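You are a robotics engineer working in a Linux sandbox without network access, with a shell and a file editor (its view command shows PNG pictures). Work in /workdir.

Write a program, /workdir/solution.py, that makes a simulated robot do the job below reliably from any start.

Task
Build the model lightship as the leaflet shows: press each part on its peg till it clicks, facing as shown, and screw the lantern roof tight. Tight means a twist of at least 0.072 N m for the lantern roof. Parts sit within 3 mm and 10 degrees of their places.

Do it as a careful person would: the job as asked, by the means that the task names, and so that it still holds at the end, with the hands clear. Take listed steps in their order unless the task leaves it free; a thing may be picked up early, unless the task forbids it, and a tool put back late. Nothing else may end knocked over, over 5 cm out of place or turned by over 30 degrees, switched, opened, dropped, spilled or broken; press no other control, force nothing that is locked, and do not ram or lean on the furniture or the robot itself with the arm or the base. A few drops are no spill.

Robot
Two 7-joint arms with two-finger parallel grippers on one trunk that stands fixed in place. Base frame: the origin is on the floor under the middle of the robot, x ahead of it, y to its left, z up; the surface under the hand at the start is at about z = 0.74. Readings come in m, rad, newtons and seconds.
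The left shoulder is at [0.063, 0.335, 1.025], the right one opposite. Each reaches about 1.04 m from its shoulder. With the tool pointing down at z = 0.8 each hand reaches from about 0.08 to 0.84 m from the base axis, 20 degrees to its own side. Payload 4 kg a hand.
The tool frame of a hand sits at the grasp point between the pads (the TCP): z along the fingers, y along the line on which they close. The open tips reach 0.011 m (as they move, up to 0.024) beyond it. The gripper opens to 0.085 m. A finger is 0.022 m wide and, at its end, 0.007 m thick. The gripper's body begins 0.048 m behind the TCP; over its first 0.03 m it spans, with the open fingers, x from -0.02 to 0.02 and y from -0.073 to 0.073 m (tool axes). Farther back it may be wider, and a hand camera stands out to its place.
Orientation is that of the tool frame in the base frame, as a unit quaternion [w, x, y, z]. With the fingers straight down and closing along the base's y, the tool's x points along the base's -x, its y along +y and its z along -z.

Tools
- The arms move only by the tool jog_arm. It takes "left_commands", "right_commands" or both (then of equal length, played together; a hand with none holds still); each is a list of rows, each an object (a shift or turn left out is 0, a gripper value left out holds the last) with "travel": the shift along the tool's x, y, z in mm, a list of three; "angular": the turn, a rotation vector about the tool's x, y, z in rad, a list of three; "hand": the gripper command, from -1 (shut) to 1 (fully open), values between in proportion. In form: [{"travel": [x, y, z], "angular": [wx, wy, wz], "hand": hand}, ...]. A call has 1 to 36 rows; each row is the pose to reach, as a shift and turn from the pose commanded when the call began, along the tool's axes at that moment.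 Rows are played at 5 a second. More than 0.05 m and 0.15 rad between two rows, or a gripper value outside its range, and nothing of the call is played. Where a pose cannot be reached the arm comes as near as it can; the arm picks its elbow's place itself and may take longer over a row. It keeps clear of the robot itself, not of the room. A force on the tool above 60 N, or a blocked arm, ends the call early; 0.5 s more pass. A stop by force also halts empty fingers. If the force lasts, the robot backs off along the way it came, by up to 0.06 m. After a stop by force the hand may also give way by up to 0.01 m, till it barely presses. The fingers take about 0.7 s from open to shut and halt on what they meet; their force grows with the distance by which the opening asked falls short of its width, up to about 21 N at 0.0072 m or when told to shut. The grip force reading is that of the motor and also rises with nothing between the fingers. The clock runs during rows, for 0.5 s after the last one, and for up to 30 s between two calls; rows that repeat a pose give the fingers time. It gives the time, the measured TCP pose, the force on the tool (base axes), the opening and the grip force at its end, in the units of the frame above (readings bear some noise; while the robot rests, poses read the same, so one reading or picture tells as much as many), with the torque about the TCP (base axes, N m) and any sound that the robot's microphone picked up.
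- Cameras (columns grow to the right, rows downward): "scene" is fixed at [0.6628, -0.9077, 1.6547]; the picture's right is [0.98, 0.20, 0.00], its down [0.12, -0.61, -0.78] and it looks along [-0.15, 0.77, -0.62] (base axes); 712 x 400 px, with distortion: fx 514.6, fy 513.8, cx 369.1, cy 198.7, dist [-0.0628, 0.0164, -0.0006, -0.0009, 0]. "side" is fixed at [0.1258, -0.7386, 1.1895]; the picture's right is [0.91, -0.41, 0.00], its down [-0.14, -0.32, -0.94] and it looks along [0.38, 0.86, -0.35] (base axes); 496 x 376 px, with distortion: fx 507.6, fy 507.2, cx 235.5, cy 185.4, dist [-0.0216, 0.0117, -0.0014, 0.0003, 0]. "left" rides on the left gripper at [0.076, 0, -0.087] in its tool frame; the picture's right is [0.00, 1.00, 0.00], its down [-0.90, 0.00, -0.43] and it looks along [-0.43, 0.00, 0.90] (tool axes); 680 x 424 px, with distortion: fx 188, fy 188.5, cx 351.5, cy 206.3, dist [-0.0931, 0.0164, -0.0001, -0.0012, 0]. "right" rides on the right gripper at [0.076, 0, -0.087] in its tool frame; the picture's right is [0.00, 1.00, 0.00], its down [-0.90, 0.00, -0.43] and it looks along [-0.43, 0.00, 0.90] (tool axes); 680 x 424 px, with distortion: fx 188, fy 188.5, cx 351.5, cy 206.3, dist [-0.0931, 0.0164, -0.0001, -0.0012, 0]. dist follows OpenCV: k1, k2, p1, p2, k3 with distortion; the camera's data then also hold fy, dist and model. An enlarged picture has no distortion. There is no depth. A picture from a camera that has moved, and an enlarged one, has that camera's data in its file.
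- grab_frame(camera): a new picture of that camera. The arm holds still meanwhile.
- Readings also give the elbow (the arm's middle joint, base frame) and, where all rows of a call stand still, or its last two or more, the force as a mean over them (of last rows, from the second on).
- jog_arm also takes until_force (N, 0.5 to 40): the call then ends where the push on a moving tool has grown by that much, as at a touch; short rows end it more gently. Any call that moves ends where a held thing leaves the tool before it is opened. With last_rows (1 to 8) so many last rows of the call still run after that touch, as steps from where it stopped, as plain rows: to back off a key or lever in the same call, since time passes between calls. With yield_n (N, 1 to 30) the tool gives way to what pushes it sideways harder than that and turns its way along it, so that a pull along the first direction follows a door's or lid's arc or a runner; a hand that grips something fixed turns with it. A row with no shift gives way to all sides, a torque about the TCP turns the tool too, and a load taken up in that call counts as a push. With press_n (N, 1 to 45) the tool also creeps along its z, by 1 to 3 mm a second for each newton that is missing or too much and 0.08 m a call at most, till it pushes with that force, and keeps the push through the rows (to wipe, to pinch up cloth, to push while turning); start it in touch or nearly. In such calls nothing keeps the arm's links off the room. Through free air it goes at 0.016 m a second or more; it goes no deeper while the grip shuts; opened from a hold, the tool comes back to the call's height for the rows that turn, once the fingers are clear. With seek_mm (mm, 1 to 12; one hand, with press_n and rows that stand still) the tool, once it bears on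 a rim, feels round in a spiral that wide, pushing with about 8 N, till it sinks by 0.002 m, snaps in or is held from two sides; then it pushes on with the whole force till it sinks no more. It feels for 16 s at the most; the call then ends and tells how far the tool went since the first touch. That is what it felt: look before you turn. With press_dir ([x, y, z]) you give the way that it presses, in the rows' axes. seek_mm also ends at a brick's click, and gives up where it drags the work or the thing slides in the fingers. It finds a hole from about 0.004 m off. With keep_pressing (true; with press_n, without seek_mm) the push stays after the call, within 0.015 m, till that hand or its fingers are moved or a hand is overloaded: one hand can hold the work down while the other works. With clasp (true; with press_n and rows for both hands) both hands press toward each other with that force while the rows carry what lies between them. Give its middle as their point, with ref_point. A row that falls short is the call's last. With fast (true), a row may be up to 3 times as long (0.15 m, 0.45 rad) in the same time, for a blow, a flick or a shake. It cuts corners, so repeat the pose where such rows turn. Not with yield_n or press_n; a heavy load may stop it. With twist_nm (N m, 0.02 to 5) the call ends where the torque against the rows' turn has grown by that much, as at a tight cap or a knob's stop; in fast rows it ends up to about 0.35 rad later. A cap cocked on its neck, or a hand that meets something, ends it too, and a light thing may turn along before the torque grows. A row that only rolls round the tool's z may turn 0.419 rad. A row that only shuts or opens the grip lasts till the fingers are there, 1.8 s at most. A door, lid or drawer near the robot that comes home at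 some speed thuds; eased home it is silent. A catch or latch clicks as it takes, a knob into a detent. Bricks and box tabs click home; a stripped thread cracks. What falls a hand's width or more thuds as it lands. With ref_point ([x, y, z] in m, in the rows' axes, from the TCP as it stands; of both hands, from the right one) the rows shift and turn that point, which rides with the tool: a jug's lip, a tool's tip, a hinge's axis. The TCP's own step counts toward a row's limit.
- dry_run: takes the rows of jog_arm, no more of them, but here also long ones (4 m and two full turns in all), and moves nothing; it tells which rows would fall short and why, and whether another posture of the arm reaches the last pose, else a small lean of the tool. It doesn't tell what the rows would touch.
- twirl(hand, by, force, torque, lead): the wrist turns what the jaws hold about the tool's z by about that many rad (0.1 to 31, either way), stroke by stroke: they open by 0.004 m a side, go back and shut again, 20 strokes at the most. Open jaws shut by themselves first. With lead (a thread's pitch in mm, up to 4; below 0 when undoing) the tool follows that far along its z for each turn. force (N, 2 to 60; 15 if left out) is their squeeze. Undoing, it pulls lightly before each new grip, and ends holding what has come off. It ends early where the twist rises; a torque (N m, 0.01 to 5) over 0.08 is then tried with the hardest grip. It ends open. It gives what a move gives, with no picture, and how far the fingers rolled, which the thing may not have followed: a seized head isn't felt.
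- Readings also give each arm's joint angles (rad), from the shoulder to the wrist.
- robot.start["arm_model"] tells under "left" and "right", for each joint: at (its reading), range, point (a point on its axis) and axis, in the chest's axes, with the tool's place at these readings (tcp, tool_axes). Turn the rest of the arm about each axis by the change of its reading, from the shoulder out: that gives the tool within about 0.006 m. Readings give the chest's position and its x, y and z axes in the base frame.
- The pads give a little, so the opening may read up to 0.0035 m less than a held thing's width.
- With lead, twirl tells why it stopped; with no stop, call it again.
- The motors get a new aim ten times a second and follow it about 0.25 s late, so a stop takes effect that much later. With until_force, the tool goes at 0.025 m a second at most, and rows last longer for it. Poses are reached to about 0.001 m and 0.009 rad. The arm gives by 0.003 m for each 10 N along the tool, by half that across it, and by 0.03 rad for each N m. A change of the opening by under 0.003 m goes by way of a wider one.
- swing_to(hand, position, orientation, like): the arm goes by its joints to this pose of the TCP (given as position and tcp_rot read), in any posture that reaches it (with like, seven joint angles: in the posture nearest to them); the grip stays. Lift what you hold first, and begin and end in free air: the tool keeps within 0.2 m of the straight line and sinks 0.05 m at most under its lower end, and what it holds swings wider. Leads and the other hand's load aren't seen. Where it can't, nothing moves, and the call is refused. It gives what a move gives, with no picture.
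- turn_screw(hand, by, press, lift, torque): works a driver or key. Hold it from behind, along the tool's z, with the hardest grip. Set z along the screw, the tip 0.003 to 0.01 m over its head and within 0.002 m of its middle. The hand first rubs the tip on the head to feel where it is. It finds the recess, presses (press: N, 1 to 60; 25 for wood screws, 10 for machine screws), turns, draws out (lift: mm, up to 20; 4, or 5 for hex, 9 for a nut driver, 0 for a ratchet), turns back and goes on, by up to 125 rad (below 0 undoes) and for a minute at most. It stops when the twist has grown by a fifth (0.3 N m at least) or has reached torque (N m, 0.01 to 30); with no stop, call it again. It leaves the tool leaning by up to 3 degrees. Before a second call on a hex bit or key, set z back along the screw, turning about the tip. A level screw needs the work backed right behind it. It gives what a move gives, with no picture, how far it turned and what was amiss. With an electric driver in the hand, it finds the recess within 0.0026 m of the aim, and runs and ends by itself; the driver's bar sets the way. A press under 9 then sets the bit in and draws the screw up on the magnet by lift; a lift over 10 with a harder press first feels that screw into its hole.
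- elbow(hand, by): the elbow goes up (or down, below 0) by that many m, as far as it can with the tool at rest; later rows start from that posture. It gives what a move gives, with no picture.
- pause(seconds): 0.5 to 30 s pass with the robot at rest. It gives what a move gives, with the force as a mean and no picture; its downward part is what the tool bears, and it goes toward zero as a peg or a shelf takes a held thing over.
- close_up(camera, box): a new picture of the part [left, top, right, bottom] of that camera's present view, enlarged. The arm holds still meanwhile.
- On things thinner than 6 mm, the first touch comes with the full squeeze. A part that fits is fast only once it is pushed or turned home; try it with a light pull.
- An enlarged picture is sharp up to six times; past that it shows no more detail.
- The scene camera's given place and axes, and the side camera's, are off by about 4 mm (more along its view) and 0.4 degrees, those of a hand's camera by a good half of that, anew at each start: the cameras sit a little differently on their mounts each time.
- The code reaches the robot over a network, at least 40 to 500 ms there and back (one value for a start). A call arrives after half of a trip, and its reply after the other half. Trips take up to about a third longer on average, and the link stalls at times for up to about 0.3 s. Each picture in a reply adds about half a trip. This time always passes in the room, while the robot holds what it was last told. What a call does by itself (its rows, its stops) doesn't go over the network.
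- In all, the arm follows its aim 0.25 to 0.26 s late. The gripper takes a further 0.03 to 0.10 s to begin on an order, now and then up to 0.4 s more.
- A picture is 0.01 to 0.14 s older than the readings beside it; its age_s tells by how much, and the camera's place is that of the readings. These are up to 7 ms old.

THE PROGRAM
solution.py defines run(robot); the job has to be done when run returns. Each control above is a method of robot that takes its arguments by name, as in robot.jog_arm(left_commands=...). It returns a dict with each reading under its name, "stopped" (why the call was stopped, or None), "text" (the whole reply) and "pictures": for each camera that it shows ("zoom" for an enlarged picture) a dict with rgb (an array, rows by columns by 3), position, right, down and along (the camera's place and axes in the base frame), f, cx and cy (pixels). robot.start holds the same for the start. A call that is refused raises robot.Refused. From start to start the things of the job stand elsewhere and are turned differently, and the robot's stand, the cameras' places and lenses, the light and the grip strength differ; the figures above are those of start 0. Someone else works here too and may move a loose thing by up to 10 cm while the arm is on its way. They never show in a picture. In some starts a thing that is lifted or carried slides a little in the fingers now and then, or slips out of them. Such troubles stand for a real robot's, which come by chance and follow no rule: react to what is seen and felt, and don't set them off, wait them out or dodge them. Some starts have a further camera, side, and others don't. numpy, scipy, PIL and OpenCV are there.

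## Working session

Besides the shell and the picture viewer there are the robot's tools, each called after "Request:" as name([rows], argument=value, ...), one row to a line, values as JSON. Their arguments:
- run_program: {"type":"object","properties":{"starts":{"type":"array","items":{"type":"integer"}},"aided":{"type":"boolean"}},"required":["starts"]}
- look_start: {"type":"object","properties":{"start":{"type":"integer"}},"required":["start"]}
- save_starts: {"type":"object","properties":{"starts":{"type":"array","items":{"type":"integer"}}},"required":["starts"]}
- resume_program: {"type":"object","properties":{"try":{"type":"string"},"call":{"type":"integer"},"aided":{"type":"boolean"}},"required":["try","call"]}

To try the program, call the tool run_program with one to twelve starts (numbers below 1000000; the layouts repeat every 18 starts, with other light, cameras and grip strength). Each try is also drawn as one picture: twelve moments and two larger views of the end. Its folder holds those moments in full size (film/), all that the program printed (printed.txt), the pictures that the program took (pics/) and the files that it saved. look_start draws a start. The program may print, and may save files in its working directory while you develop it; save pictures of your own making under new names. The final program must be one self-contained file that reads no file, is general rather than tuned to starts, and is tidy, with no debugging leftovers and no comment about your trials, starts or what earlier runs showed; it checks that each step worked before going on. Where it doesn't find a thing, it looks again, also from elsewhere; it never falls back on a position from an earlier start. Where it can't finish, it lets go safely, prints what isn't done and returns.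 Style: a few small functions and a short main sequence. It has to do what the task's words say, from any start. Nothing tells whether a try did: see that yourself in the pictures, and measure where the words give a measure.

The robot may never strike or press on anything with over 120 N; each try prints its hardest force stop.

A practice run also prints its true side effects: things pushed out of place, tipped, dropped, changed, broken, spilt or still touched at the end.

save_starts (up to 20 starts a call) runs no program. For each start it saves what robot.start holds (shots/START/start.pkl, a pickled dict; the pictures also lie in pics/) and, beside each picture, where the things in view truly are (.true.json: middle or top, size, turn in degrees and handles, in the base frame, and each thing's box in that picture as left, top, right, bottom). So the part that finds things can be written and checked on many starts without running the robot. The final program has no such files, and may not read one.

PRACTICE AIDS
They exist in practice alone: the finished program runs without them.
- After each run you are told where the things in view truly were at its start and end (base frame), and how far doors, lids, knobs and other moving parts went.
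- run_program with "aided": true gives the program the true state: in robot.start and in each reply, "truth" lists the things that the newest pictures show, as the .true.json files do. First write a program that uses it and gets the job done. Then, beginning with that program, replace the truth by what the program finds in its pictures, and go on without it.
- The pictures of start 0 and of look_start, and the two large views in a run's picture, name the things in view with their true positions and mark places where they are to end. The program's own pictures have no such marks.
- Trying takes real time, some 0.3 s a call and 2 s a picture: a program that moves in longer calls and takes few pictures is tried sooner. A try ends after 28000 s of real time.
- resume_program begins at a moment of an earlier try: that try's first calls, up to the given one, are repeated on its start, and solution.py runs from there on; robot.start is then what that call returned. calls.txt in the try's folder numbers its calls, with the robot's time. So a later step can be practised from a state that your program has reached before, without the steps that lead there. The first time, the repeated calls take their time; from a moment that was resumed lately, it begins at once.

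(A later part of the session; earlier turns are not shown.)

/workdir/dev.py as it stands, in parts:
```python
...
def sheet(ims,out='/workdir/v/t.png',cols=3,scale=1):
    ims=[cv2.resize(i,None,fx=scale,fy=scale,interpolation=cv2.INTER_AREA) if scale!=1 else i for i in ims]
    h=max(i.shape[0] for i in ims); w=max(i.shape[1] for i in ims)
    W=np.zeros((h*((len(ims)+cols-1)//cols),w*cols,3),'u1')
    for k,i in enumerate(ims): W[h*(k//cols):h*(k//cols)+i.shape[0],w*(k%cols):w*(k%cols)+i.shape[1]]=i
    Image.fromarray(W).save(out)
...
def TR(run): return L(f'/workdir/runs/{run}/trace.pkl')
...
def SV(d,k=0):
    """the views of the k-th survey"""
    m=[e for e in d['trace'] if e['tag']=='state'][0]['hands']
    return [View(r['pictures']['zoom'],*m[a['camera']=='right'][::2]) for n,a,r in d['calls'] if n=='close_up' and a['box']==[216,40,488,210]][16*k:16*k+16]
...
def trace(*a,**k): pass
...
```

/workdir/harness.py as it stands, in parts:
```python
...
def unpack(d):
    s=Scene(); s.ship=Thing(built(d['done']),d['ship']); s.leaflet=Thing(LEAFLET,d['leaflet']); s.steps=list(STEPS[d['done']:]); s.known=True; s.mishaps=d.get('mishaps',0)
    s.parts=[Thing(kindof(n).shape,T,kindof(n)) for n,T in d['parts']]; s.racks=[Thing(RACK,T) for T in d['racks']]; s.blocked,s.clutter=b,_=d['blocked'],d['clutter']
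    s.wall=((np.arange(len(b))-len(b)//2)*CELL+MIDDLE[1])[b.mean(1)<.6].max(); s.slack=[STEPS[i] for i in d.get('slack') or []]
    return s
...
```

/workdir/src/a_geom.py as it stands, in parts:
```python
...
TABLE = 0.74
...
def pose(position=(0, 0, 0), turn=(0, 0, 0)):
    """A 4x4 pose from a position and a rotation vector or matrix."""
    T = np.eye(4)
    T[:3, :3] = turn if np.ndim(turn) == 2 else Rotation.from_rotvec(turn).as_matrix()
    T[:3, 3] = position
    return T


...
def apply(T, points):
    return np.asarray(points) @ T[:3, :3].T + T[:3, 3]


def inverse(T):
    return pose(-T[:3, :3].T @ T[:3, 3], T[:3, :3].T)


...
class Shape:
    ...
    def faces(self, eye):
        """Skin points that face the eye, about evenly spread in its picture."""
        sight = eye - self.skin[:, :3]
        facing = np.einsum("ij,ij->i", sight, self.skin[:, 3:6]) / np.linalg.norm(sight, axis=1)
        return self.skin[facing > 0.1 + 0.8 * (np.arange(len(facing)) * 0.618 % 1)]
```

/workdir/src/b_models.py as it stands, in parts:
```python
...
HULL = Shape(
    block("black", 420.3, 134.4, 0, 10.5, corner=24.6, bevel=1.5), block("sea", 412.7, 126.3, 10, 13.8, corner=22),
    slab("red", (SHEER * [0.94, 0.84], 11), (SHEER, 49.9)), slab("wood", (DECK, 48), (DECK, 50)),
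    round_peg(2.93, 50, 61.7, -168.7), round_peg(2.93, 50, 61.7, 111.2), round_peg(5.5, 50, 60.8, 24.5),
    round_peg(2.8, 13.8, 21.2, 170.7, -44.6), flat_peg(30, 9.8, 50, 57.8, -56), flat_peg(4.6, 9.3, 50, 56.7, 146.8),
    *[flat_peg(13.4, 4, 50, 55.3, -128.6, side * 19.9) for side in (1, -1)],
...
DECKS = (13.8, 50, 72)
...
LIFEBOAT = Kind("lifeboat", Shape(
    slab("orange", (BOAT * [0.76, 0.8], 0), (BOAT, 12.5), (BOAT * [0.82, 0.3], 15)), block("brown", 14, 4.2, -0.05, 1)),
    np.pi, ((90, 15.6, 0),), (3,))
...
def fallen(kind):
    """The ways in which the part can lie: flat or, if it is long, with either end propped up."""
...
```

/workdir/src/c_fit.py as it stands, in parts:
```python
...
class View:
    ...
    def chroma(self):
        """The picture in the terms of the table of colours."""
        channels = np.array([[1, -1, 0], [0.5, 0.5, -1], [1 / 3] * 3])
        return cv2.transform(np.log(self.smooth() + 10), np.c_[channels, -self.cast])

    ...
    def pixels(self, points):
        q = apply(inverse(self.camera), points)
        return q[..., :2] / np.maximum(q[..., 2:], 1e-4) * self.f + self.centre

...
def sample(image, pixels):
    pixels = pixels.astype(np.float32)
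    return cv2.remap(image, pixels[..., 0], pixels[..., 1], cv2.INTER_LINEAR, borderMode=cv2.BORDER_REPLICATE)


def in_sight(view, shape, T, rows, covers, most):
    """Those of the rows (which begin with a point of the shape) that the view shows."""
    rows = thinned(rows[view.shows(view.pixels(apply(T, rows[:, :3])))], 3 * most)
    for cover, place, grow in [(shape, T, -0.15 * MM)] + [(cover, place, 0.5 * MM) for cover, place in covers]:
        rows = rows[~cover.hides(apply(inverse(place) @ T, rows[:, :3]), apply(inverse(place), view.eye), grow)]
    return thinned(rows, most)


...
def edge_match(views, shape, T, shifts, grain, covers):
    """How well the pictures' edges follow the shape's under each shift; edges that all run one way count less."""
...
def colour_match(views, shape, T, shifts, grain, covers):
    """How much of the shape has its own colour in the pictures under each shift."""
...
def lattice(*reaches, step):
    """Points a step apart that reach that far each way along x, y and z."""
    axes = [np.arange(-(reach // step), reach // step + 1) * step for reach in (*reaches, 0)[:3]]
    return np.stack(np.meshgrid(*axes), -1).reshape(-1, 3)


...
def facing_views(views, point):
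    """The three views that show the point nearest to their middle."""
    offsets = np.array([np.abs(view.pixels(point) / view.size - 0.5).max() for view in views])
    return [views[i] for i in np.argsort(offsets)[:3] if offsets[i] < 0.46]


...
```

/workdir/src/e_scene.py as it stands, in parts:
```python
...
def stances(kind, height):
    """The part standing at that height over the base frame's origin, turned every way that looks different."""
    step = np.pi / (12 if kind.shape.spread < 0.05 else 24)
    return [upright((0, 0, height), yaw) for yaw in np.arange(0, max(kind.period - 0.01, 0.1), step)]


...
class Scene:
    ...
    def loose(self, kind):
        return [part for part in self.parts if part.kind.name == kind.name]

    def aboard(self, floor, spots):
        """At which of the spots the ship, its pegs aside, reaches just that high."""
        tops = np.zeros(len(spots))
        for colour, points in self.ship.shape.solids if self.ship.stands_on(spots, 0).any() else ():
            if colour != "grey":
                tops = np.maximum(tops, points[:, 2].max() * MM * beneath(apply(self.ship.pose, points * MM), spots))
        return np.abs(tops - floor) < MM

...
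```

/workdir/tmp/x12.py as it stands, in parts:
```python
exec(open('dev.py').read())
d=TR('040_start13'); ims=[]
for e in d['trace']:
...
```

```bash
cd /workdir && cat src/f_plan.py && sed -n '/^class Kind/,$p' src/b_models.py
```

```text
# ---------------------------------------------------------------- choosing grips and ways

GENTLY = {"step": 5 * MM, "until_force": 5}
TILTS = np.radians(range(-40, 57, 8))
SKEWS = (0, 20, -20, 35, -35, 60, -60, 90)
YAWS = np.radians(range(0, 360, 15))
WHIM = np.random.default_rng(0)


@dataclass(eq=False)
class Grasp:
    """A way to hold a part: the tool's pose in the part's frame."""
    hand: Hand
    tool: np.ndarray
    widths: tuple
    opening: float
    cost: float


@dataclass(eq=False)
class Move:
    """A part's way from one pose to another in one grasp."""
    cost: float = np.inf
    part: Thing = None
    grasp: Grasp = None
    start: np.ndarray = None
    goal: np.ndarray = None
    final: bool = True


def pinch_cost(shape, tool, width):
    """What speaks against a grip of that width in this pose: pads that miss the shape, or close on a slope."""
    x, y, z = apply(inverse(tool), thinned(np.vstack([shape.skin[:, :3], shape.edges[:, :3]]), 1500)).T
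    depth = np.minimum(11 * MM - np.abs(x), tip_of(width) - z)
    outer, inner = (np.ptp(np.r_[0, y[depth > margin]]) for margin in (0, 2.5 * MM))
    return 8 * (outer > inner + 0.6 * MM) if inner > max(0.8 * width, 9 * MM) else np.inf


@lru_cache(maxsize=None)
def holds(kind, skew, side, tilt):
    """The cost, tool pose, width and span of the kind's grips at those angles.

    Of a fallen part's many grips, these are the best on each stretch and the best in which it can be stood up.
    """
    found = []
    for (rank, (closing, width, middle)), height in product(enumerate(kind.grips), kind.heights):
        turn = pointing(np.radians(closing + skew + side), tilt)
        span = 2 * np.abs(kind.shape.corners @ turn[:, 1]).max() if skew or kind.lean else width * MM
        width = min(width * MM, span)
        tip = turn @ [8 * np.sin(tilt), 0, 5] + middle * upright((0, 0, 0), np.radians(skew))[:3, 0]
        tip[2] = height + 11 * abs(np.sin(tilt))
        tool = pose(tip * MM - turn[:, 2] * tip_of(width), turn)
        cost = 0.3 * abs(skew) + 12 * abs(tilt) + 0.1 * (height - kind.heights[0])
        cost += 0.3 * rank + 0.1 * tip[1] ** 2 + pinch_cost(kind.shape, tool, width) if kind.lean else 6 * rank
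        if cost < np.inf and WRIST.gap(apply(inverse(tool), kind.shape.edges[::5, :3])) > 3 * MM:
            found.append((middle // 5, (cost, tool, width, span)))
    if not kind.lean:
        return [hold for _, hold in found]
    found.sort(key=lambda entry: -entry[1][0])
    clear = [hold for _, hold in found if not meets_table(stood_up(kind, (0, 0, TABLE)) @ hold[1], hold[2])]
    return [*dict(found).values(), *clear[-1:]]


def grasps(kind, hands, skews=(0,), spares=(14, 7)):
    """The kind's grips, with the fingers tilted about their closing line or skewed about the upright (in degrees)."""
    sides = (90, -90) if kind.period or kind.lean else (90,)
    for hand, skew, side, tilt, spare in product(hands, skews, sides, TILTS, spares):
        for cost, tool, width, span in holds(kind, skew, side, tilt):
            opening = span + spare * MM
            if opening < FULL_OPENING:
                yield Grasp(hand, tool, (0.65 * width, span + 4 * MM), opening, cost + 0.2 * (spares[0] - spare))


def pinches(kind, hands):
    """Whatever grips get hold of a bit of the part: the last resort in a tight spot."""
    cloud = thinned(kind.shape.cloud, 1500)
    for heading, tilt in product(YAWS[YAWS < max(kind.period - 0.01, 0.01)], TILTS[1::2]):
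        turn = pointing(heading, tilt)
        x, y, z = (cloud @ turn).T
        for across, depth in product(np.arange(x.min() - 4 * MM, x.max() + 6 * MM, 4 * MM),
                                     np.arange(z.min() + 6 * MM, z.max(), 4 * MM)):
            inset = np.minimum(11 * MM - np.abs(x - across), depth - z)
            passed, held = y[inset > -MM], inset > 2 * MM
            if held.sum() > 8 and 0.07 > np.ptp(y[held]) > max(0.8 * np.ptp(passed), 7 * MM):
                tip, width = turn @ [across, (passed.min() + passed.max()) / 2, depth], np.ptp(y[held])
                lever = np.linalg.norm((cloud[held].mean(0) - kind.shape.centre)[:2])
                cost = 12 * abs(tilt) + 0.5 * lever / MM - 3 * np.log(held.mean())
                if tip[2] > 1.5 * MM + 11 * MM * abs(np.sin(tilt)):
                    tool, opening = pose(tip - turn[:, 2] * tip_of(width), turn), np.ptp(passed) + 9 * MM
                    yield from (Grasp(hand, tool, (0.5 * width, opening - 2 * MM), opening, cost) for hand in hands)


def meets_table(tool, opening):
    jaws = fingers(round(opening / MM))
    return min(apply(tool, jaws.corners)[:, 2].min(), apply(tool, WRIST.corners)[:, 2].min() - 5 * MM) < TABLE - MM


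def room(tool, opening, points):
    """How far the hand, in this pose, keeps from the points; none if it meets the table."""
    if meets_table(tool, opening):
        return 0
    local = apply(inverse(tool), points)
    local = local[(np.abs(local[:, :2]) < 0.13).all(1) & (local[:, 2] < 0.05)]
    return min(fingers(round(opening / MM)).gap(local), WRIST.gap(local))


def screened(tool, spot, points):
    """Whether any of the points stands between the camera and the spot."""
    sight = (tool @ CAMERA)[:3, 3] - spot
    shares = ((points - spot) @ sight / (sight @ sight)).clip(0.2, 1)
    return (np.linalg.norm(points - spot - shares[:, None] * sight, axis=1) < 9 * MM).any()


def repeats(tool, flops):
    """How much a pick-up with the tool in this pose is like those of the failed moves."""
    changes = [inverse(tool) @ move.start @ move.grasp.tool for move in flops]
    return sum(abs(np.diag(T).prod()) ** 3 for T in changes if np.linalg.norm(T[:3, 3]) < 0.02)


def best_stance(grasp, poses, points, flops=()):
    """Of the part's poses, the one at which this grasp is easiest, and its cost."""
    strains = [max(grasp.hand.strain(raised(T @ grasp.tool, z)) for z in (0, 0.06)) for T in poses]
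    foot = poses[0][2, 3] if lean_of(poses[0]) < 0.5 else TABLE
    points = points[(points[:, 2] > foot + MM) & (np.abs(points[:, :2] - poses[0][:2, 3]) < 0.35).all(1)]
    best = np.inf, poses[np.argmin(strains)]
    for i in np.argsort(strains):
        tool = poses[i] @ grasp.tool
        cost = 3 * strains[i] ** 8 + 0.3 * abs(wrap(yaw_of(tool) - grasp.hand.bearing(tool)[0]))
        if strains[i] < 1 and cost < best[0]:
            gap = min(room(raised(tool, z), grasp.opening, points) for z in (0, 15 * MM, 40 * MM))
            cost += max(0, 9 - gap / MM) ** 2 * 0.2 if gap > MM else np.inf
            cost += 1.5 * screened(raised(tool, 0.05), poses[i][:3, 3], points) + 5 * repeats(tool, flops)
            best = min(best, (cost, poses[i]), key=itemgetter(0))
    return best


def plan_move(choices, part, start, goals, points, flops=()):
    """The cheapest way to take a part from the start to one of the goals in one of those grasps."""
    best = Move()
    for grasp in sorted(choices, key=attrgetter("cost")):
        if grasp.cost >= best.cost:
            break
        pick = best_stance(grasp, alike(part.kind, start), points, flops)
        if grasp.cost + pick[0] < best.cost:
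            place = best_stance(grasp, goals, points)
            move = Move(grasp.cost + pick[0] + place[0], part, grasp, pick[1], place[1])
            best = min(best, move, key=attrgetter("cost"))
    return best


def stood_up(kind, spot, yaw=0.0):
    """The pose on that spot from which a fallen part comes to stand on its foot."""
    turn = pose(turn=(0, -kind.lean, 0))
    return upright(spot, yaw) @ raised(turn, -apply(turn, kind.shape.corners)[:, 2].min())


def plan_via(hands, scene, part, spot):
    """The part's next move: onto the ship, up if it has fallen, or first to that handier spot on the table."""
    kind, points = part.kind, scene.obstacles(part)
    ends = [stood_up(kind, spot, yaw) for yaw in YAWS] if kind.lean else alike(kind, scene.seat())
    whim = 3 * max(scene.mishaps - 1, 0)
    choices = [replace(grasp, cost=grasp.cost + whim * WHIM.random()) for grasp in grasps(kind, hands)
               if not meets_table(ends[0] @ grasp.tool, grasp.opening)]
    direct = replace(plan_move(choices, part, part.pose, ends, points, scene.flops), final=not kind.lean)
    if direct.cost < 9 + 12 * kind.lean + whim:
        return direct
    stops = [upright(spot, yaw) for yaw in np.arange(0, kind.period or 0.1, np.pi / 6)]
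    onward = [plan_move(choices, part, stop, ends, points).cost for stop in stops]
    goals = [T for stop, cost in zip(stops, onward) if cost < min(onward) + 1 for T in alike(kind, stop)]
    if not goals:
        return direct
    relay = plan_move(grasps(kind, hands, SKEWS if kind.period else (0,)), part, part.pose, goals, points, scene.flops)
    if min(direct.cost, relay.cost) > 35:
        pinch = plan_move(pinches(kind, hands), part, part.pose, goals, np.vstack([points, part.points()]), scene.flops)
        relay = min(relay, replace(pinch, cost=pinch.cost + 15), key=attrgetter("cost"))
    return min(direct, replace(relay, cost=relay.cost + min(onward) + 4, final=False), key=attrgetter("cost"))


def plan(hands, scene):
    """The best move with a part for the next step; where it needs room on the table, several spots are tried."""
    parts = scene.loose(scene.steps[0][0])
    for near in np.array([(0.38, 0, TABLE), (0.5, 0.35, TABLE), (0.5, -0.3, TABLE)]):
        moves = [plan_via(hands, scene, part, scene.free_spot(near, part)) for part in parts]
        if any(move.part for move in moves):
            return min(moves, key=attrgetter("cost"))
    scene.false_finds += parts
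    raise Mishap(f"no {scene.steps[0][0].name} is in sight and in reach")


def clearance(hand, tool, points):
    """How far the hand and its load keep from the points in that pose, up to 1 cm; below zero out of reach."""
    gaps = [0.01, room(tool, hand.opening, points), 0.2 * (1.05 - hand.strain(tool))]
    if hand.part:
        gaps.append(hand.part.shape.gap(apply(inverse(tool @ hand.held), points)))
    return min(gaps)


def high_way(hand, scene, target):
    """The poses on a way to the target: over everything if the arm reaches so high, else round the tallest things."""
    body = hand.fingers()[0].corners
    body = np.vstack([body, apply(hand.held, hand.part.shape.corners)]) if hand.part else body
    points, floor = scene.obstacles(hand.part), scene.skyline(hand.part) + 12 * MM
    inside = pose([0.42, (hand.tool[1, 3] + target[1, 3]) / 2, 0], pointing(hand.bearing(target)[0]))
    best = -np.inf, None
    for height, stops in product(floor + np.r_[0:0.17:0.02, -0.02:TABLE + 0.02 - floor:-0.02], ([], [inside])):
        stops = [raised(T, max(0, height - apply(T, body)[:, 2].min())) for T in [hand.tool, *stops, target]]
        gap = min(clearance(hand, T, points[points[:, 2] > height - 12 * MM]) for T in hand.through(stops, 20 * MM))
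        best = max(best, (gap - MM * bool(best[1]), stops), key=itemgetter(0))
        if gap > 8 * MM:
            return hand.through(stops)
    print("no clear way %.1f" % (best[0] / MM))  #D
    return hand.through(best[1])


def skimming(way, body, relief):
    """The way with its poses so high that the body just passes over the relief; its ends get no lower."""
    rises = [(relief[cell_of(points)] - points[:, 2]).max() + 12 * MM for points in (apply(T, body) for T in way)]
    heights = np.array(way)[:, 2, 3] + rises
    heights[[0, -1]] = np.maximum(heights[[0, -1]], [way[0][2, 3], way[-1][2, 3]])
    apart = np.abs(np.subtract.outer(range(len(way)), range(len(way))))
    return [raised(T, z - T[2, 3]) for T, z in zip(way, (heights - 20 * MM * (apart - 1).clip(0)).max(1))]


def low_way(hand, scene, target):
    """The poses on a way along which a part that slipped would fall little, and away from the edges and the ship."""
    body = np.vstack([thinned(shape.skin[:, :3], 700) for shape in (hand.fingers()[0], WRIST)]
                     + [apply(hand.held, thinned(hand.part.shape.cloud, 400))])
    relief, margins, start = scene.relief(hand.part), scene.margins(), hand.tool
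    turns, ends, ways = hand.between(start, target, 10 * MM), np.array([start[:3, 3], target[:3, 3]]), []
    for spot in ends.mean(0) + lattice(0.16, 0.16, step=0.04):
        before, after = np.linalg.norm(ends - spot, axis=1)
        stop = pose(spot, turns[int(before / (before + after + MM) * len(turns))][:3, :3])
        way = skimming(hand.through([start, stop, target], 20 * MM), body, relief)
        feet = np.array([apply(T @ hand.held, hand.part.shape.low * [0, 0, 1]) for T in [start, *way]])
        falls = feet[1:, 2] - TABLE
        risks = 2 * falls + np.exp(-margins[cell_of(feet[1:])] / (0.01 + 0.5 * falls.clip(0)))
        ways.append((risks @ np.linalg.norm(np.diff(feet, axis=0), axis=1), way))
    points = scene.obstacles(hand.part)
    enough = min(9 * MM, clearance(hand, raised(start, 0.03), points), clearance(hand, target, points)) - MM
    for _, way in sorted(ways, key=itemgetter(0))[:20]:
        if all(clearance(hand, T, points) > max(enough, 2 * MM) for T in way):
            return way
    return high_way(hand, scene, target)


def travel(hand, scene, target, opening=None):
    """Go up, across and down to the target, with an eye on the elbow while aloft."""
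    first, *poses = (low_way if hand.part else high_way)(hand, scene, target)
    stopped = first[2, 3] > hand.tool[2, 3] + MM and hand.move(first)
    while poses and not stopped:
        hand.mind_elbow(poses[:12][-1], scene.wall)
        count = int(np.clip((scene.wall - 0.07 - hand.reply[hand.side + "_elbow"][1]) / 0.018, 3, 12))
        leg, poses = poses[:count], poses[count:]
        stopped = hand.play([*leg, leg[-1]], opening)
    if not stopped:
        hand.mind_elbow(target, scene.wall)
    if stopped or hand.move(target, **GENTLY):
        hand.move(raised(hand.tool, 0.03))
        raise Mishap(f"the {hand.side} arm was stopped on its way")


def park(hands, scene):
    """Take those hands home, out of the way."""
    for hand in hands:
        if scene.wall and np.linalg.norm(difference(hand.tool, hand.home)) > 0.05:
            travel(hand, scene, hand.home)
            hand.unfold()
class Kind:
    """A kind of part: its shape, the turn after which it looks alike (0 if round), and how to hold it.

    A grip is the direction in which the fingers close, the width there and its middle along the part's x.
    The finger tips go as low as the first of the heights that is free. A fallen part is a kind of its own,
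    whose top leans over toward its x; turned back by the lean, it drops onto its foot or at least its side.
    A propped one lies with one end on something.
    """
    name: str
    shape: Shape
    period: float
    grips: tuple
    heights: tuple
    lean: float = 0.0
    propped: bool = False


WINDLASS = Kind("windlass", Shape(
    block("black", 16, 24, 0, 10.4, corner=3),
    lathe("black", (5, -2.6), (6, -1.6), (6, 1.6), (5, 2.6), axis="y", at=(0, 0, 14.1)),
    lathe("black", (3.1, -11), (3.1, 11), axis="y", at=(0, 0, 14.1)),
    *[lathe("black", (1.2, end * 5.6), (5, end * 12), axis="y", at=(0, 0, 14.1)) for end in (1, -1)]),
    np.pi, ((0, 16, 0), (90, 24, 0)), (3,))
DECKHOUSE = Kind("deckhouse", Shape(
    block("white", 84, 40, 0, 21, corner=3), block("sage", 83.6, 39.6, 20, 22, corner=3),
    flat_peg(4.4, 4.4, 21, 28.3, -30), round_peg(3.75, 21, 29.7, -4), flat_peg(8, 10.5, 21, 29.3, 26)),
    2 * np.pi, ((90, 40, 0),), (4,))
VENTILATOR = Kind("ventilator", Shape(
    lathe("white", (6.5, 0), (6.5, 21.7)), cowl("white", (3, -6.45), (5.45, -3), (6.2, 1.4), (5.2, 6.1)),
    cowl("white", (4.4, -4.3), (8, 7.1))),
    2 * np.pi, ((0, 13.6, 0.3), (90, 13, -8)), (11,))
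LIFEBOAT = Kind("lifeboat", Shape(
    slab("orange", (BOAT * [0.76, 0.8], 0), (BOAT, 12.5), (BOAT * [0.82, 0.3], 15)), block("brown", 14, 4.2, -0.05, 1)),
    np.pi, ((90, 15.6, 0),), (3,))
HORN = Kind("fog horn", Shape(
    lathe("blue", (6.5, 0), (6.5, 21.2)), cowl("blue", (3, 6.5), (5.5, 3), (6, -6.1), (5, -11)),
    cowl("blue", (3.1, -0.2), (8.9, -12))),
    2 * np.pi, ((0, 18.5, -2.75), (90, 13, 6.5)), (11,))
FUNNEL = Kind("funnel", Shape(
    lathe("yellow", (9.5, 0), (9.5, 33.5)), lathe("black", (9.5, 33.5), (9.5, 41.2)),
    lathe("tan", (9.5, 41.2), (9.5, 41.8)), lathe("black", (7.7, 41), (7.7, 42.2))),
    0, ((0, 19, 0),), (16, 24))
WHEELHOUSE = Kind("wheelhouse", Shape(
    block("brown", 23, 31, 0, 21, corner=2), block("white", 26, 34, 20, 22, corner=1)),
    np.pi, ((90, 34, 0), (0, 26, 0)), (4,))
TOWER = Kind("light tower", Shape(
    lathe("red", (15.3, 0), (10.3, 69)), lathe("white", (13.35, 28), (11.97, 47)),
    lathe("grey", (4.85, 68), (4.85, 76)), lathe("grey", (1.95, 75), (1.95, 107))),
    0, ((0, 24.5, 0),), (40, 52))
GALLERY = Kind("railed gallery", Shape(
    lathe("black", (23, 0), (23, 3.8)), lathe("black", (10, 3), (10, 6.5)), circle(5.6, 6.5), circle(23, 11.2)),
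    0, ((0, 46, 0),), (2,))
LENS = Kind("beacon lens", Shape(
    lathe("yellow", (6, 0), (7.9, 4), (7.9, 15), (6, 19)), lathe("black", (2.3, 18), (2.3, 19.1))),
    0, ((0, 15.6, 0),), (9,))
SLEEVE = Kind("lantern sleeve", Shape(
    lathe("glass", (12.7, 0), (12.7, 26)), circle(12.7, 0), circle(12.7, 24)),
    0, ((0, 25, 0),), (14,))
ROOF = Kind("lantern roof", Shape(
    lathe("red", (14.8, 0), (14.8, 9.1), (4, 19.2)), lathe("red", (4, 18), (2.9, 24))),
    0, ((0, 29.6, 0),), (2,))
BUOY = Kind("buoy", Shape(
    lathe("green", (9, 0), (9, 10.7), (3, 27.6)), lathe("green", (2.9, 26), (2.9, 31.7))),
    0, ((0, 18, 0),), (3,))
MAST = Kind("mast", Shape(
    lathe("tan", (7, 0), (7, 17.6)), lathe("tan", (3.2, 17), (1.85, 107.7)), lathe("white", (6, 77.6), (6, 83.7))),
    0, ((0, 12, 0),), (66,))

# The leaflet's steps: a part and where its foot ends in the hull's frame. All parts face the bow.
STEPS = [
    (WINDLASS, (146.8, 0, 50)), (DECKHOUSE, (-56, 0, 50)),
    (VENTILATOR, (71.8, 20.2, 50)), (VENTILATOR, (71.8, -20.2, 50)),
    (LIFEBOAT, (-128.6, 19.9, 50)), (LIFEBOAT, (-128.6, -19.9, 50)),
    (HORN, (-86, 0, 72)), (FUNNEL, (-60, 0, 72)), (WHEELHOUSE, (-30, 0, 72)), (TOWER, (24.5, 0, 50)),
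    (GALLERY, (24.5, 0, 120)), (LENS, (24.5, 0, 126.8)), (SLEEVE, (24.5, 0, 124)), (ROOF, (24.5, 0, 150)),
    (BUOY, (170.7, -44.6, 13.8)), (MAST, (-168.7, 0, 50)), (MAST, (111.2, 0, 50))]
SLIDING = (GALLERY, LENS, SLEEVE)
# The deckhouse and its parts are pressed from above: the fingers' opening, and the x and height of the spot.
CROWNS = {HORN: (0, 3, 31), FUNNEL: (0, 0, 42), WHEELHOUSE: (0, 0, 22), DECKHOUSE: (28, -4, 22)}
PLAINEST_FIRST = (DECKHOUSE, MAST, GALLERY, WHEELHOUSE, LIFEBOAT, ROOF, TOWER, LENS, FUNNEL, BUOY, HORN, VENTILATOR,
                  WINDLASS, SLEEVE)


def alike(kind, T):
    """The poses in which the part stands just as it does at T."""
    return [T @ pose(turn=(0, 0, yaw)) for yaw in np.arange(0, 6.28, kind.period or np.pi / 12)]


def steadiness(shape, way=(1, 0, 0)):
    """How far the shape can be tipped, that way or back, before it falls over."""
    feet = (shape.corners[shape.corners[:, 2] < 0.3 * MM] - shape.centre) @ way
    return np.arctan2(min(feet.max(), -feet.min()), shape.centre[2])


def laid(kind, turn, lean, propped=False):
    """The kind of a part that is turned so and laid on the table."""
    lowest = ((kind.shape.corners - kind.shape.centre) @ turn[2]).min()
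    rest = pose(([0, 0, -lowest] - turn @ kind.shape.centre) / MM, turn)
    shape = Shape(*[(colour, apply(rest, points)) for colour, points in kind.shape.solids])
    x, y = shape.skin[:, :2].T / MM
    grips = [(90, np.ptp(y[np.abs(x - at) < 7]), at) for at in sorted(np.arange(x.min(), x.max(), 2.5), key=abs)]
    heights = (1.5, *np.arange(4, shape.high[2] / MM - 8, 6))
    period = kind.period if turn[2, 2] < -0.99 else np.pi if kind in (LENS, SLEEVE) else 2 * np.pi
    return Kind(kind.name, shape, period, tuple(grip for grip in grips if grip[1] > 10), heights, lean, propped)


def flat_ways(kind):
    """A kind for each side, other than its foot, on which the part can lie still."""
    planes = ConvexHull(kind.shape.corners - kind.shape.centre).equations
    known = [(0, 0, 1), (0, 0, -1 if kind in (LENS, SLEEVE) else 1)]
    for plane in planes[np.argsort(-planes[:, 3])]:
        up = -plane[:3]
        if (planes @ [*(plane[3] * up), 1]).max() < 1e-6 and np.max(known @ up) < 0.975:
            known += [apply(T, up) for T in alike(kind, np.eye(4))]
            across = np.cross(up, [0, 0, 1]) + [1e-4, 0, 0]
            across /= np.linalg.norm(across)
            turn = np.array([np.cross(across, up), across, up])
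            lean = lean_of(turn) - max(steadiness(kind.shape, np.cross(across, [0, 0, 1])) - 0.4, 0)
            way = laid(kind, turn, lean if lean < 1.75 else 1.83 if kind in (GALLERY, DECKHOUSE) else 1.2)
            if steadiness(way.shape) > 0.15:
                yield way


@lru_cache(maxsize=None)
def fallen(kind):
    """The ways in which the part can lie: flat or, if it is long, with either end propped up."""
    ways = list(flat_ways(kind))
    for way, sign in [(kind, 1), *product(ways, (1, -1))]:
        length = way.shape.high[0] - way.shape.low[0]
        if length > 40 * MM:
            tilt = sign * np.arcsin(18 * MM / length)
            ways.append(laid(way, pose(turn=(0, tilt, 0))[:3, :3], way.lean + tilt, propped=True))
    return ways


def tip_of(opening):
    """How far the finger tips reach beyond the TCP at this opening."""
    return np.sqrt(0.0571 ** 2 - (opening / 2 - 0.0049) ** 2) - 0.032


@lru_cache(maxsize=None)
def fingers(opening_mm):
    """The fingers with their links, in the tool's frame."""
    w, tip = opening_mm / 2, tip_of(opening_mm * MM) / MM
    pad = (w, tip), (w + 8, tip), (w + 8, tip - 38), (w, tip - 38)
    knuckle = (w + 5, tip - 17), (w + 14, tip - 24), (w + 32, tip - 47), (w + 32, tip - 57), (w + 2, tip - 50)
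    links = (w + 2, tip - 42), (w + 14, tip - 40), (w + 32, tip - 50), (70, -90), (25, -90), (7, -77)
    return Shape(*[("black", np.array([(x, side * y, z) for x in (half, -half) for y, z in outline]))
                   for half, outline in ((11, pad), (13.5, knuckle), (19.5, links)) for side in (1, -1)])


PAD = [(side * (6 + 4.9 * np.cos(a)), 6 + 4.9 * np.sin(a)) for side in (1, -1) for a in np.linspace(0, np.pi / 2, 7)]
PAD += [(10.9, -26.4), (-10.9, -26.4)]
OPEN_PADS = Shape(*[("black", np.array([(x, side * y, z) for x, z in PAD for y in ys]))
                    for side in (1, -1) for ys in ((42.6, 44.1), (42.6, 49.25))])
WRIST = Shape(block("black", 62, 76, -150, -63, corner=15), lathe("white", (47, -360), (47, -125), sides=12),
              block("black", 38, 34, -125, -80, at=(82, 0)), block("black", 125, 40, -135, -108, at=(2, 0)),
              block("black", 30, 40, -135, -82, at=(-47, 0)), block("white", 60, 96, -170, -128, at=(56, 0)))
```

```bash
cd /workdir && export OMP_NUM_THREADS=1 OPENBLAS_NUM_THREADS=1 && cat > tmp/x13.py <<'E'
exec(open('dev.py').read())
d=TR('040_start13')
V=SV(d,3); P=np.array([.541,-.057,.761])
sc=unpack([e for e in d['trace'] if e['tag']=='scene'][3]['scene']); sc.ship.shape=HULL; sc.parts=[]
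print(sc.aboard(.0138,np.array([P])), DECKS)
seen=facing_views(V,P)[:2]
sh=lattice(.02,.02,step=LIFEBOAT.shape.grain)
for w in [LIFEBOAT,*fallen(LIFEBOAT)]:
    out=[]
    for st in stances(w,TABLE+.0138):
        T=pose(P*[1,1,0])@st
        c=colour_match(seen,w.shape,T,sh,.7*w.shape.grain,()); e=edge_match(seen,w.shape,T,sh,.7*w.shape.grain,())
        out.append((round(float(c.max()),2),round(float((c*(.1+e)).max()),2)))
    print(round(w.lean,2),out)
for v in seen:
    x,y=v.pixels(P+[0,0,.004]).astype(int); print(v.rgb[y-6:y+7:3,x-6:x+7:3].reshape(-1,3)[::3].tolist()); print(v.chroma()[y-6:y+7:3,x-6:x+7:3].reshape(-1,3)[::3].round(2).tolist())
E
python tmp/x13.py
```

```text
[ True] (13.8, 50, 72)
0.0 [(0.19, 0.09), (0.2, 0.15), (0.19, 0.11), (0.17, 0.06), (0.15, 0.03), (0.15, 0.04), (0.16, 0.03), (0.15, 0.01), (0.15, 0.02), (0.16, 0.02), (0.17, 0.02), (0.17, 0.04)]
1.16 [(0.13, 0.02), (0.13, 0.01), (0.13, 0.01), (0.14, 0.01), (0.14, 0.01), (0.16, 0.02), (0.19, 0.07), (0.2, 0.11), (0.19, 0.11), (0.16, 0.04), (0.15, 0.02), (0.15, 0.02), (0.13, 0.03), (0.13, 0.02), (0.13, 0.01), (0.14, 0.01), (0.15, 0.02), (0.17, 0.04), (0.19, 0.1), (0.2, 0.11), (0.19, 0.1), (0.17, 0.04), (0.18, 0.02), (0.16, 0.03)]
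1.2 [(0.14, 0.02), (0.13, 0.01), (0.14, 0.01), (0.14, 0.01), (0.13, 0.01), (0.16, 0.03), (0.17, 0.06), (0.2, 0.13), (0.19, 0.1), (0.17, 0.03), (0.15, 0.02), (0.13, 0.02)]
1.2 [(0.14, 0.02), (0.13, 0.01), (0.14, 0.01), (0.16, 0.02), (0.15, 0.02), (0.15, 0.03), (0.17, 0.06), (0.19, 0.1), (0.19, 0.1), (0.16, 0.04), (0.16, 0.02), (0.13, 0.01), (0.14, 0.02), (0.14, 0.01), (0.15, 0.01), (0.14, 0.01), (0.15, 0.02), (0.17, 0.02), (0.21, 0.08), (0.2, 0.13), (0.18, 0.08), (0.18, 0.04), (0.16, 0.02), (0.14, 0.01)]
0.41 [(0.2, 0.11), (0.19, 0.14), (0.19, 0.1), (0.16, 0.05), (0.15, 0.04), (0.14, 0.03), (0.12, 0.02), (0.12, 0.01), (0.12, 0.01), (0.13, 0.02), (0.14, 0.02), (0.15, 0.03), (0.17, 0.06), (0.21, 0.15), (0.22, 0.15), (0.18, 0.06), (0.15, 0.04), (0.15, 0.03), (0.16, 0.03), (0.16, 0.02), (0.15, 0.02), (0.15, 0.01), (0.16, 0.02), (0.18, 0.05)]
[[199, 115, 73], [112, 58, 34], [196, 113, 73], [196, 113, 72], [143, 78, 49], [134, 73, 44], [119, 74, 56], [210, 120, 74], [112, 61, 38]]
[[0.5299999713897705, 0.6399999856948853, 4.820000171661377], [0.550000011920929, 0.6399999856948853, 4.400000095367432], [0.5299999713897705, 0.6299999952316284, 4.820000171661377], [0.5400000214576721, 0.6700000166893005, 4.769999980926514], [0.5299999713897705, 0.6200000047683716, 4.590000152587891], [0.5400000214576721, 0.6399999856948853, 4.46999979019165], [0.44999998807907104, 0.4699999988079071, 4.5], [0.5299999713897705, 0.6700000166893005, 4.869999885559082], [0.5400000214576721, 0.6299999952316284, 4.389999866485596]]
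[[130, 67, 32], [65, 27, 11], [189, 102, 60], [121, 58, 26], [167, 88, 46], [98, 44, 15], [96, 52, 30], [200, 112, 66], [54, 11, 0]]
[[0.5899999737739563, 0.8399999737739563, 4.349999904632568], [0.699999988079071, 0.8600000143051147, 3.759999990463257], [0.5600000023841858, 0.7400000095367432, 4.760000228881836], [0.6399999856948853, 0.8799999952316284, 4.269999980926514], [0.6000000238418579, 0.8399999737739563, 4.559999942779541], [0.6299999952316284, 0.9300000071525574, 4.130000114440918], [0.6000000238418579, 0.8100000023841858, 4.059999942779541], [0.550000011920929, 0.7300000190734863, 4.800000190734863], [0.8600000143051147, 1.1699999570846558, 3.5999999046325684]]
```

```bash
cd /workdir && cat dev.py | head -60; ls; ls tries 2>/dev/null | tail -40
```

```text
import glob,pickle,json,os,sys,time
from PIL import Image
for f in sorted(glob.glob('/workdir/src/*.py')): exec(compile(open(f).read(),f,'exec'))
np.set_printoptions(suppress=True,linewidth=200,precision=3)
def draw(view,items,covers=(),up=1):
    im=cv2.resize(view.rgb,None,fx=up,fy=up,interpolation=cv2.INTER_CUBIC) if up!=1 else view.rgb.copy()
    for k,(shape,T) in enumerate(items):
        _,px,nn=drawn(view,seen_edges(view,shape,T,covers,1500),T)
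        for p in px: cv2.circle(im,tuple(int(v) for v in ((p+.5)*up-.5)*16),14,[(255,0,255),(0,255,255),(255,255,0)][k%3],-1,cv2.LINE_AA,4)
    return im
def sheet(ims,out='/workdir/v/t.png',cols=3,scale=1):
    ims=[cv2.resize(i,None,fx=scale,fy=scale,interpolation=cv2.INTER_AREA) if scale!=1 else i for i in ims]
    h=max(i.shape[0] for i in ims); w=max(i.shape[1] for i in ims)
    W=np.zeros((h*((len(ims)+cols-1)//cols),w*cols,3),'u1')
    for k,i in enumerate(ims): W[h*(k//cols):h*(k//cols)+i.shape[0],w*(k%cols):w*(k%cols)+i.shape[1]]=i
    Image.fromarray(W).save(out)
def L(f): return pickle.load(open(f,'rb'))
def orthoim(v,x,y,z,half,S,yaw=0):
    n=np.arange(-int(half[0]/S),int(half[0]/S)+1)*S; m=np.arange(-int(half[1]/S),int(half[1]/S)+1)*S
    X,Y=np.meshgrid(n,-m)
    P=apply(upright((x,y,z),yaw),np.stack([X,Y,0*X],-1))
    px=v.pixels(P).astype('f4')
    return cv2.remap(v.rgb,px[...,0],px[...,1],cv2.INTER_CUBIC)
def grid(im,S,step=0.005):
    im=im.copy(); h,w=im.shape[:2]; cx,cy=(w-1)/2,(h-1)/2
    for k in range(-100,101):
        x=int(round(cx+k*step/S)); y=int(round(cy-k*step/S))
        if 0<=x<w:
            im[:,x]=im[:,x]*0.7+(75 if k%2==0 else 30)
            if k%2==0: cv2.putText(im,str(round(k*step*1000)),(x+2,12),0,0.38,(255,255,0))
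        if 0<=y<h:
            im[y]=im[y]*0.7+(75 if k%2==0 else 30)
            if k%2==0: cv2.putText(im,str(round(k*step*1000)),(2,y-2),0,0.38,(255,255,0))
    return im
M0L=pose(np.array([-1.341,-2.235,0.185])*1e-3,np.array([-3.765,0.059,3.417])*1e-3)
def D(s): return L(glob.glob(f'/workdir/runs/01[12]_start{s}/data.pkl')[0])
def TR(run): return L(f'/workdir/runs/{run}/trace.pkl')
def built(n): return Shape(*HULL.solids,*[s for k,p in STEPS[:n] for s in shifted(k.shape.solids,p)])
KINDS={k.name:k for k,_ in STEPS}
def VW(d,e): return View(d['calls'][e['view']][2]['pictures']['zoom'],e['mount'],e.get('cast',(0,0,0)))
def SV(d,k=0):
    """the views of the k-th survey"""
    m=[e for e in d['trace'] if e['tag']=='state'][0]['hands']
    return [View(r['pictures']['zoom'],*m[a['camera']=='right'][::2]) for n,a,r in d['calls'] if n=='close_up' and a['box']==[216,40,488,210]][16*k:16*k+16]
def FG(e): return fingers(round(e['opening']/MM)),e['tool']
_h=open('/workdir/harness.py').read(); exec(_h[_h.index('def keyof'):_h.index('def checkpoint')])
def HANDS(n=0):
    class R: start=L(f'/workdir/shots/{n}/start.pkl')
    return [Hand(R,'left'),Hand(R,'right')]
def trace(*a,**k): pass
def OV(s):
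    """old surveys, with their casts"""
    M=L('/workdir/tmp/mounts.pkl'); log=[e for e in D(s)['log'] if e['tag']=='survey']; out=[]
    for side in('left','right'):
        ps=[e['pic'] for e in log if e['side']==side]; c=np.vstack([View(p).chroma()[::4,::4].reshape(-1,3) for p in ps]); g=c[(c[:,0]<-.2)&(c[:,1]-c[:,0]>.2),:2]
        out+=[View(p,M[s,side],(*(np.median(g,0)-[-.345,-.005]),0)) for p in ps]
    return out
def PICS(run):
    out=[]
    for f in sorted(glob.glob(f'/workdir/runs/{run}/pics/*_zoom.png'),key=lambda f:int(os.path.basename(f).split('_')[0])):
allfake.sh
ba.py
cfg.json
colours.py
dev.py
ed.py
exp1.py
exp2.py
exp3.py
fake.py
fin.sh
fit3.py
fit3b.py
fithull.py
fithull2.py
fitparts.py
harness.py
lay.py
lg.sh
lib0.py
mk.sh
mkfound.py
mont.py
pads.py
pfit.py
pics
runfake.py
runs
short.sh
shots
solution.py
src
src_old1
src_old2
src_old3
src_old4
src_old5
src_old6
src_old7
start0
tground.py
tmp
tplan.py
tsearch.py
v
```

```bash
cd /workdir && export OMP_NUM_THREADS=1 OPENBLAS_NUM_THREADS=1 && ls runs/*/trace.pkl | tr '\n' ' ' | sed 's#runs/##g; s#/trace.pkl##g'; echo; cat > tmp/x14.py <<'E'
exec(open('dev.py').read())
runs=[os.path.basename(os.path.dirname(f)) for f in sorted(glob.glob('runs/*/trace.pkl'))]
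runs=[r for r in runs if r[:3] in ('038','039','040','035','033')]
for r in runs:
    try:
        d=TR(r); V=SV(d,0); sc=unpack([e for e in d['trace'] if e['tag']=='scene'][0]['scene'])
    except Exception as ex: print(r,'x',repr(ex)[:50]); continue
    out=[]
    for p in sc.loose(LIFEBOAT):
        for v in facing_views(V,p.pose[:3,3])[:2]:
            f=in_sight(v,p.shape,p.pose,p.shape.faces(apply(inverse(p.pose),v.eye)),(),200)
            c=sample(v.chroma(),v.pixels(apply(p.pose,f[:,:3]))[None])[0]
            out.append(c)
    if out:
        c=np.vstack(out); hi=c[c[:,2]>np.percentile(c[:,2],65)]; lo=c[c[:,2]<np.percentile(c[:,2],35)]
        print(r,np.median(hi,0).round(2),np.median(lo,0).round(2),V[0].cast.round(2),V[8].cast.round(2),[round(float(colour_match(facing_views(V,p.pose[:3,3])[:2],p.shape,p.pose,np.zeros((1,3)),.001,())[0]),2) for p in sc.loose(LIFEBOAT)])
E
timeout 500 python tmp/x14.py
```

```text
013_start0 013_start8 015_start26 017_start22 018_start22 019_start22 020_start22 023_start41 029_start158 029_start194 029_start32 029_start34 030_start33 031_start34 031_start35 032_start36 032_start37 033_start39 033_start40 035_start12 035_start13 035_start15 035_start16 039_start1 039_start10 039_start2 039_start4 039_start5 039_start7 040_start11 040_start13 040_start15 040_start3 040_start6 040_start8 
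033_start39 [0.43 0.77 4.81] [0.44 0.81 4.58] [-0.01  0.03  0.  ] [-0.  0.  0.] [0.92, 0.96]
033_start40 [0.42 0.81 4.82] [0.46 0.88 4.48] [0.02 0.03 0.  ] [-0.03 -0.04  0.  ] [0.91, 0.92]
035_start12 [0.44 0.85 4.78] [0.42 0.78 4.48] [-0.01 -0.    0.  ] [-0.03 -0.02  0.  ] [0.93, 0.86]
035_start13 [0.43 0.8  4.67] [0.45 0.86 4.42] [0.   0.01 0.  ] [-0.01  0.02  0.  ] [0.91, 0.97]
035_start15 [0.45 0.85 4.74] [0.44 0.83 4.54] [0.01 0.02 0.  ] [0.07 0.09 0.  ] [0.94, 0.96]
035_start16 [0.45 0.87 4.66] [0.42 0.82 4.41] [-0.01 -0.03  0.  ] [-0.01 -0.02  0.  ] [0.91, 0.89]
039_start1 [0.42 0.76 4.8 ] [0.44 0.82 4.51] [-0.03 -0.02  0.  ] [0.02 0.03 0.  ] [0.88, 0.92]
039_start10 [0.44 0.83 4.76] [0.43 0.82 4.46] [0.01 0.01 0.  ] [-0.02 -0.02  0.  ] [0.94, 0.9]
039_start2 [0.43 0.81 4.72] [0.44 0.87 4.46] [-0.02 -0.02  0.  ] [-0.03 -0.01  0.  ] [0.92, 0.88]
039_start4 [0.43 0.79 4.78] [0.46 0.86 4.52] [-0.02 -0.03  0.  ] [-0.01 -0.03  0.  ] [0.92, 0.9]
039_start5 [0.45 0.83 4.7 ] [0.46 0.88 4.53] [0.02 0.03 0.  ] [-0.05 -0.02  0.  ] [0.91, 0.96]
039_start7 [0.43 0.8  4.77] [0.45 0.83 4.53] [-0.01 -0.02  0.  ] [-0.07 -0.08  0.  ] [0.91, 0.9]
040_start11 [0.43 0.83 4.86] [0.4  0.78 4.66] [-0.03 -0.04  0.  ] [-0.   -0.01  0.  ] [0.91, 0.92]
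040_start13 [0.43 0.8  4.67] [0.45 0.86 4.42] [0.   0.01 0.  ] [-0.01  0.02  0.  ] [0.91, 0.97]
040_start15 [0.45 0.85 4.74] [0.44 0.82 4.54] [0.01 0.02 0.  ] [0.07 0.09 0.  ] [0.94, 0.96]
040_start3 [0.42 0.79 4.87] [0.44 0.85 4.6 ] [-0.   -0.01  0.  ] [-0.01 -0.01  0.  ] [0.89, 0.96]
040_start6 [0.43 0.83 4.73] [0.45 0.85 4.59] [ 0.01 -0.01  0.  ] [-0.01 -0.01  0.  ] [0.93, 0.94]
040_start8 [0.42 0.77 4.77] [0.43 0.81 4.53] [0.01 0.02 0.  ] [-0.03 -0.02  0.  ] [0.91, 0.92]
```

```bash
cd /workdir && export OMP_NUM_THREADS=1 OPENBLAS_NUM_THREADS=1 && cat > tmp/x15.py <<'E'
exec(open('dev.py').read())
ims=[]
for r in ['040_start13','039_start2','040_start8']:
    d=TR(r); V=SV(d,0); sc=unpack([e for e in d['trace'] if e['tag']=='scene'][0]['scene'])
    rows=[]
    for p in sc.loose(LIFEBOAT):
        for v in facing_views(V,p.pose[:3,3])[:3]:
            f=in_sight(v,p.shape,p.pose,p.shape.faces(apply(inverse(p.pose),v.eye)),(),600)
            rows.append(np.c_[f[:,2]*1000,sample(v.chroma(),v.pixels(apply(p.pose,f[:,:3]))[None])[0]])
        v=facing_views(V,p.pose[:3,3])[0]
        x,y=v.pixels(p.pose[:3,3]+[0,0,.007]).astype(int); x=np.clip(x,50,630); y=np.clip(y,35,389); ims.append(cv2.resize(v.rgb[y-35:y+35,x-50:x+50],(400,280),interpolation=cv2.INTER_CUBIC))
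    rows=np.vstack(rows)
    print(r,[(a,np.median(rows[(rows[:,0]>=a)&(rows[:,0]<a+3),1:],0).round(2).tolist()) for a in (0,3,6,9,12,14.5) if ((rows[:,0]>=a)&(rows[:,0]<a+3)).any()])
d=TR('040_start13'); V=SV(d,3); P=np.array([.541,-.057,.761])
for v in facing_views(V,P):
    x,y=v.pixels(P).astype(int); x=np.clip(x,50,630); y=np.clip(y,35,389); ims.append(cv2.resize(v.rgb[y-35:y+35,x-50:x+50],(400,280),interpolation=cv2.INTER_CUBIC))
sheet(ims)
E
timeout 500 python tmp/x15.py
```

```text
040_start13 [(12, [0.44, 0.84, 4.54]), (14.5, [0.45, 0.86, 4.61])]
039_start2 [(0, [0.35, 0.7, 3.61]), (3, [0.33, 0.69, 3.83]), (6, [0.42, 0.77, 4.11]), (9, [0.41, 0.77, 4.21]), (12, [0.44, 0.85, 4.57]), (14.5, [0.45, 0.86, 4.66])]
040_start8 [(0, [0.57, 0.97, 4.1]), (3, [0.54, 0.96, 4.28]), (6, [0.47, 0.87, 4.51]), (9, [0.41, 0.73, 4.81]), (12, [0.43, 0.82, 4.68]), (14.5, [0.44, 0.84, 4.73])]
```

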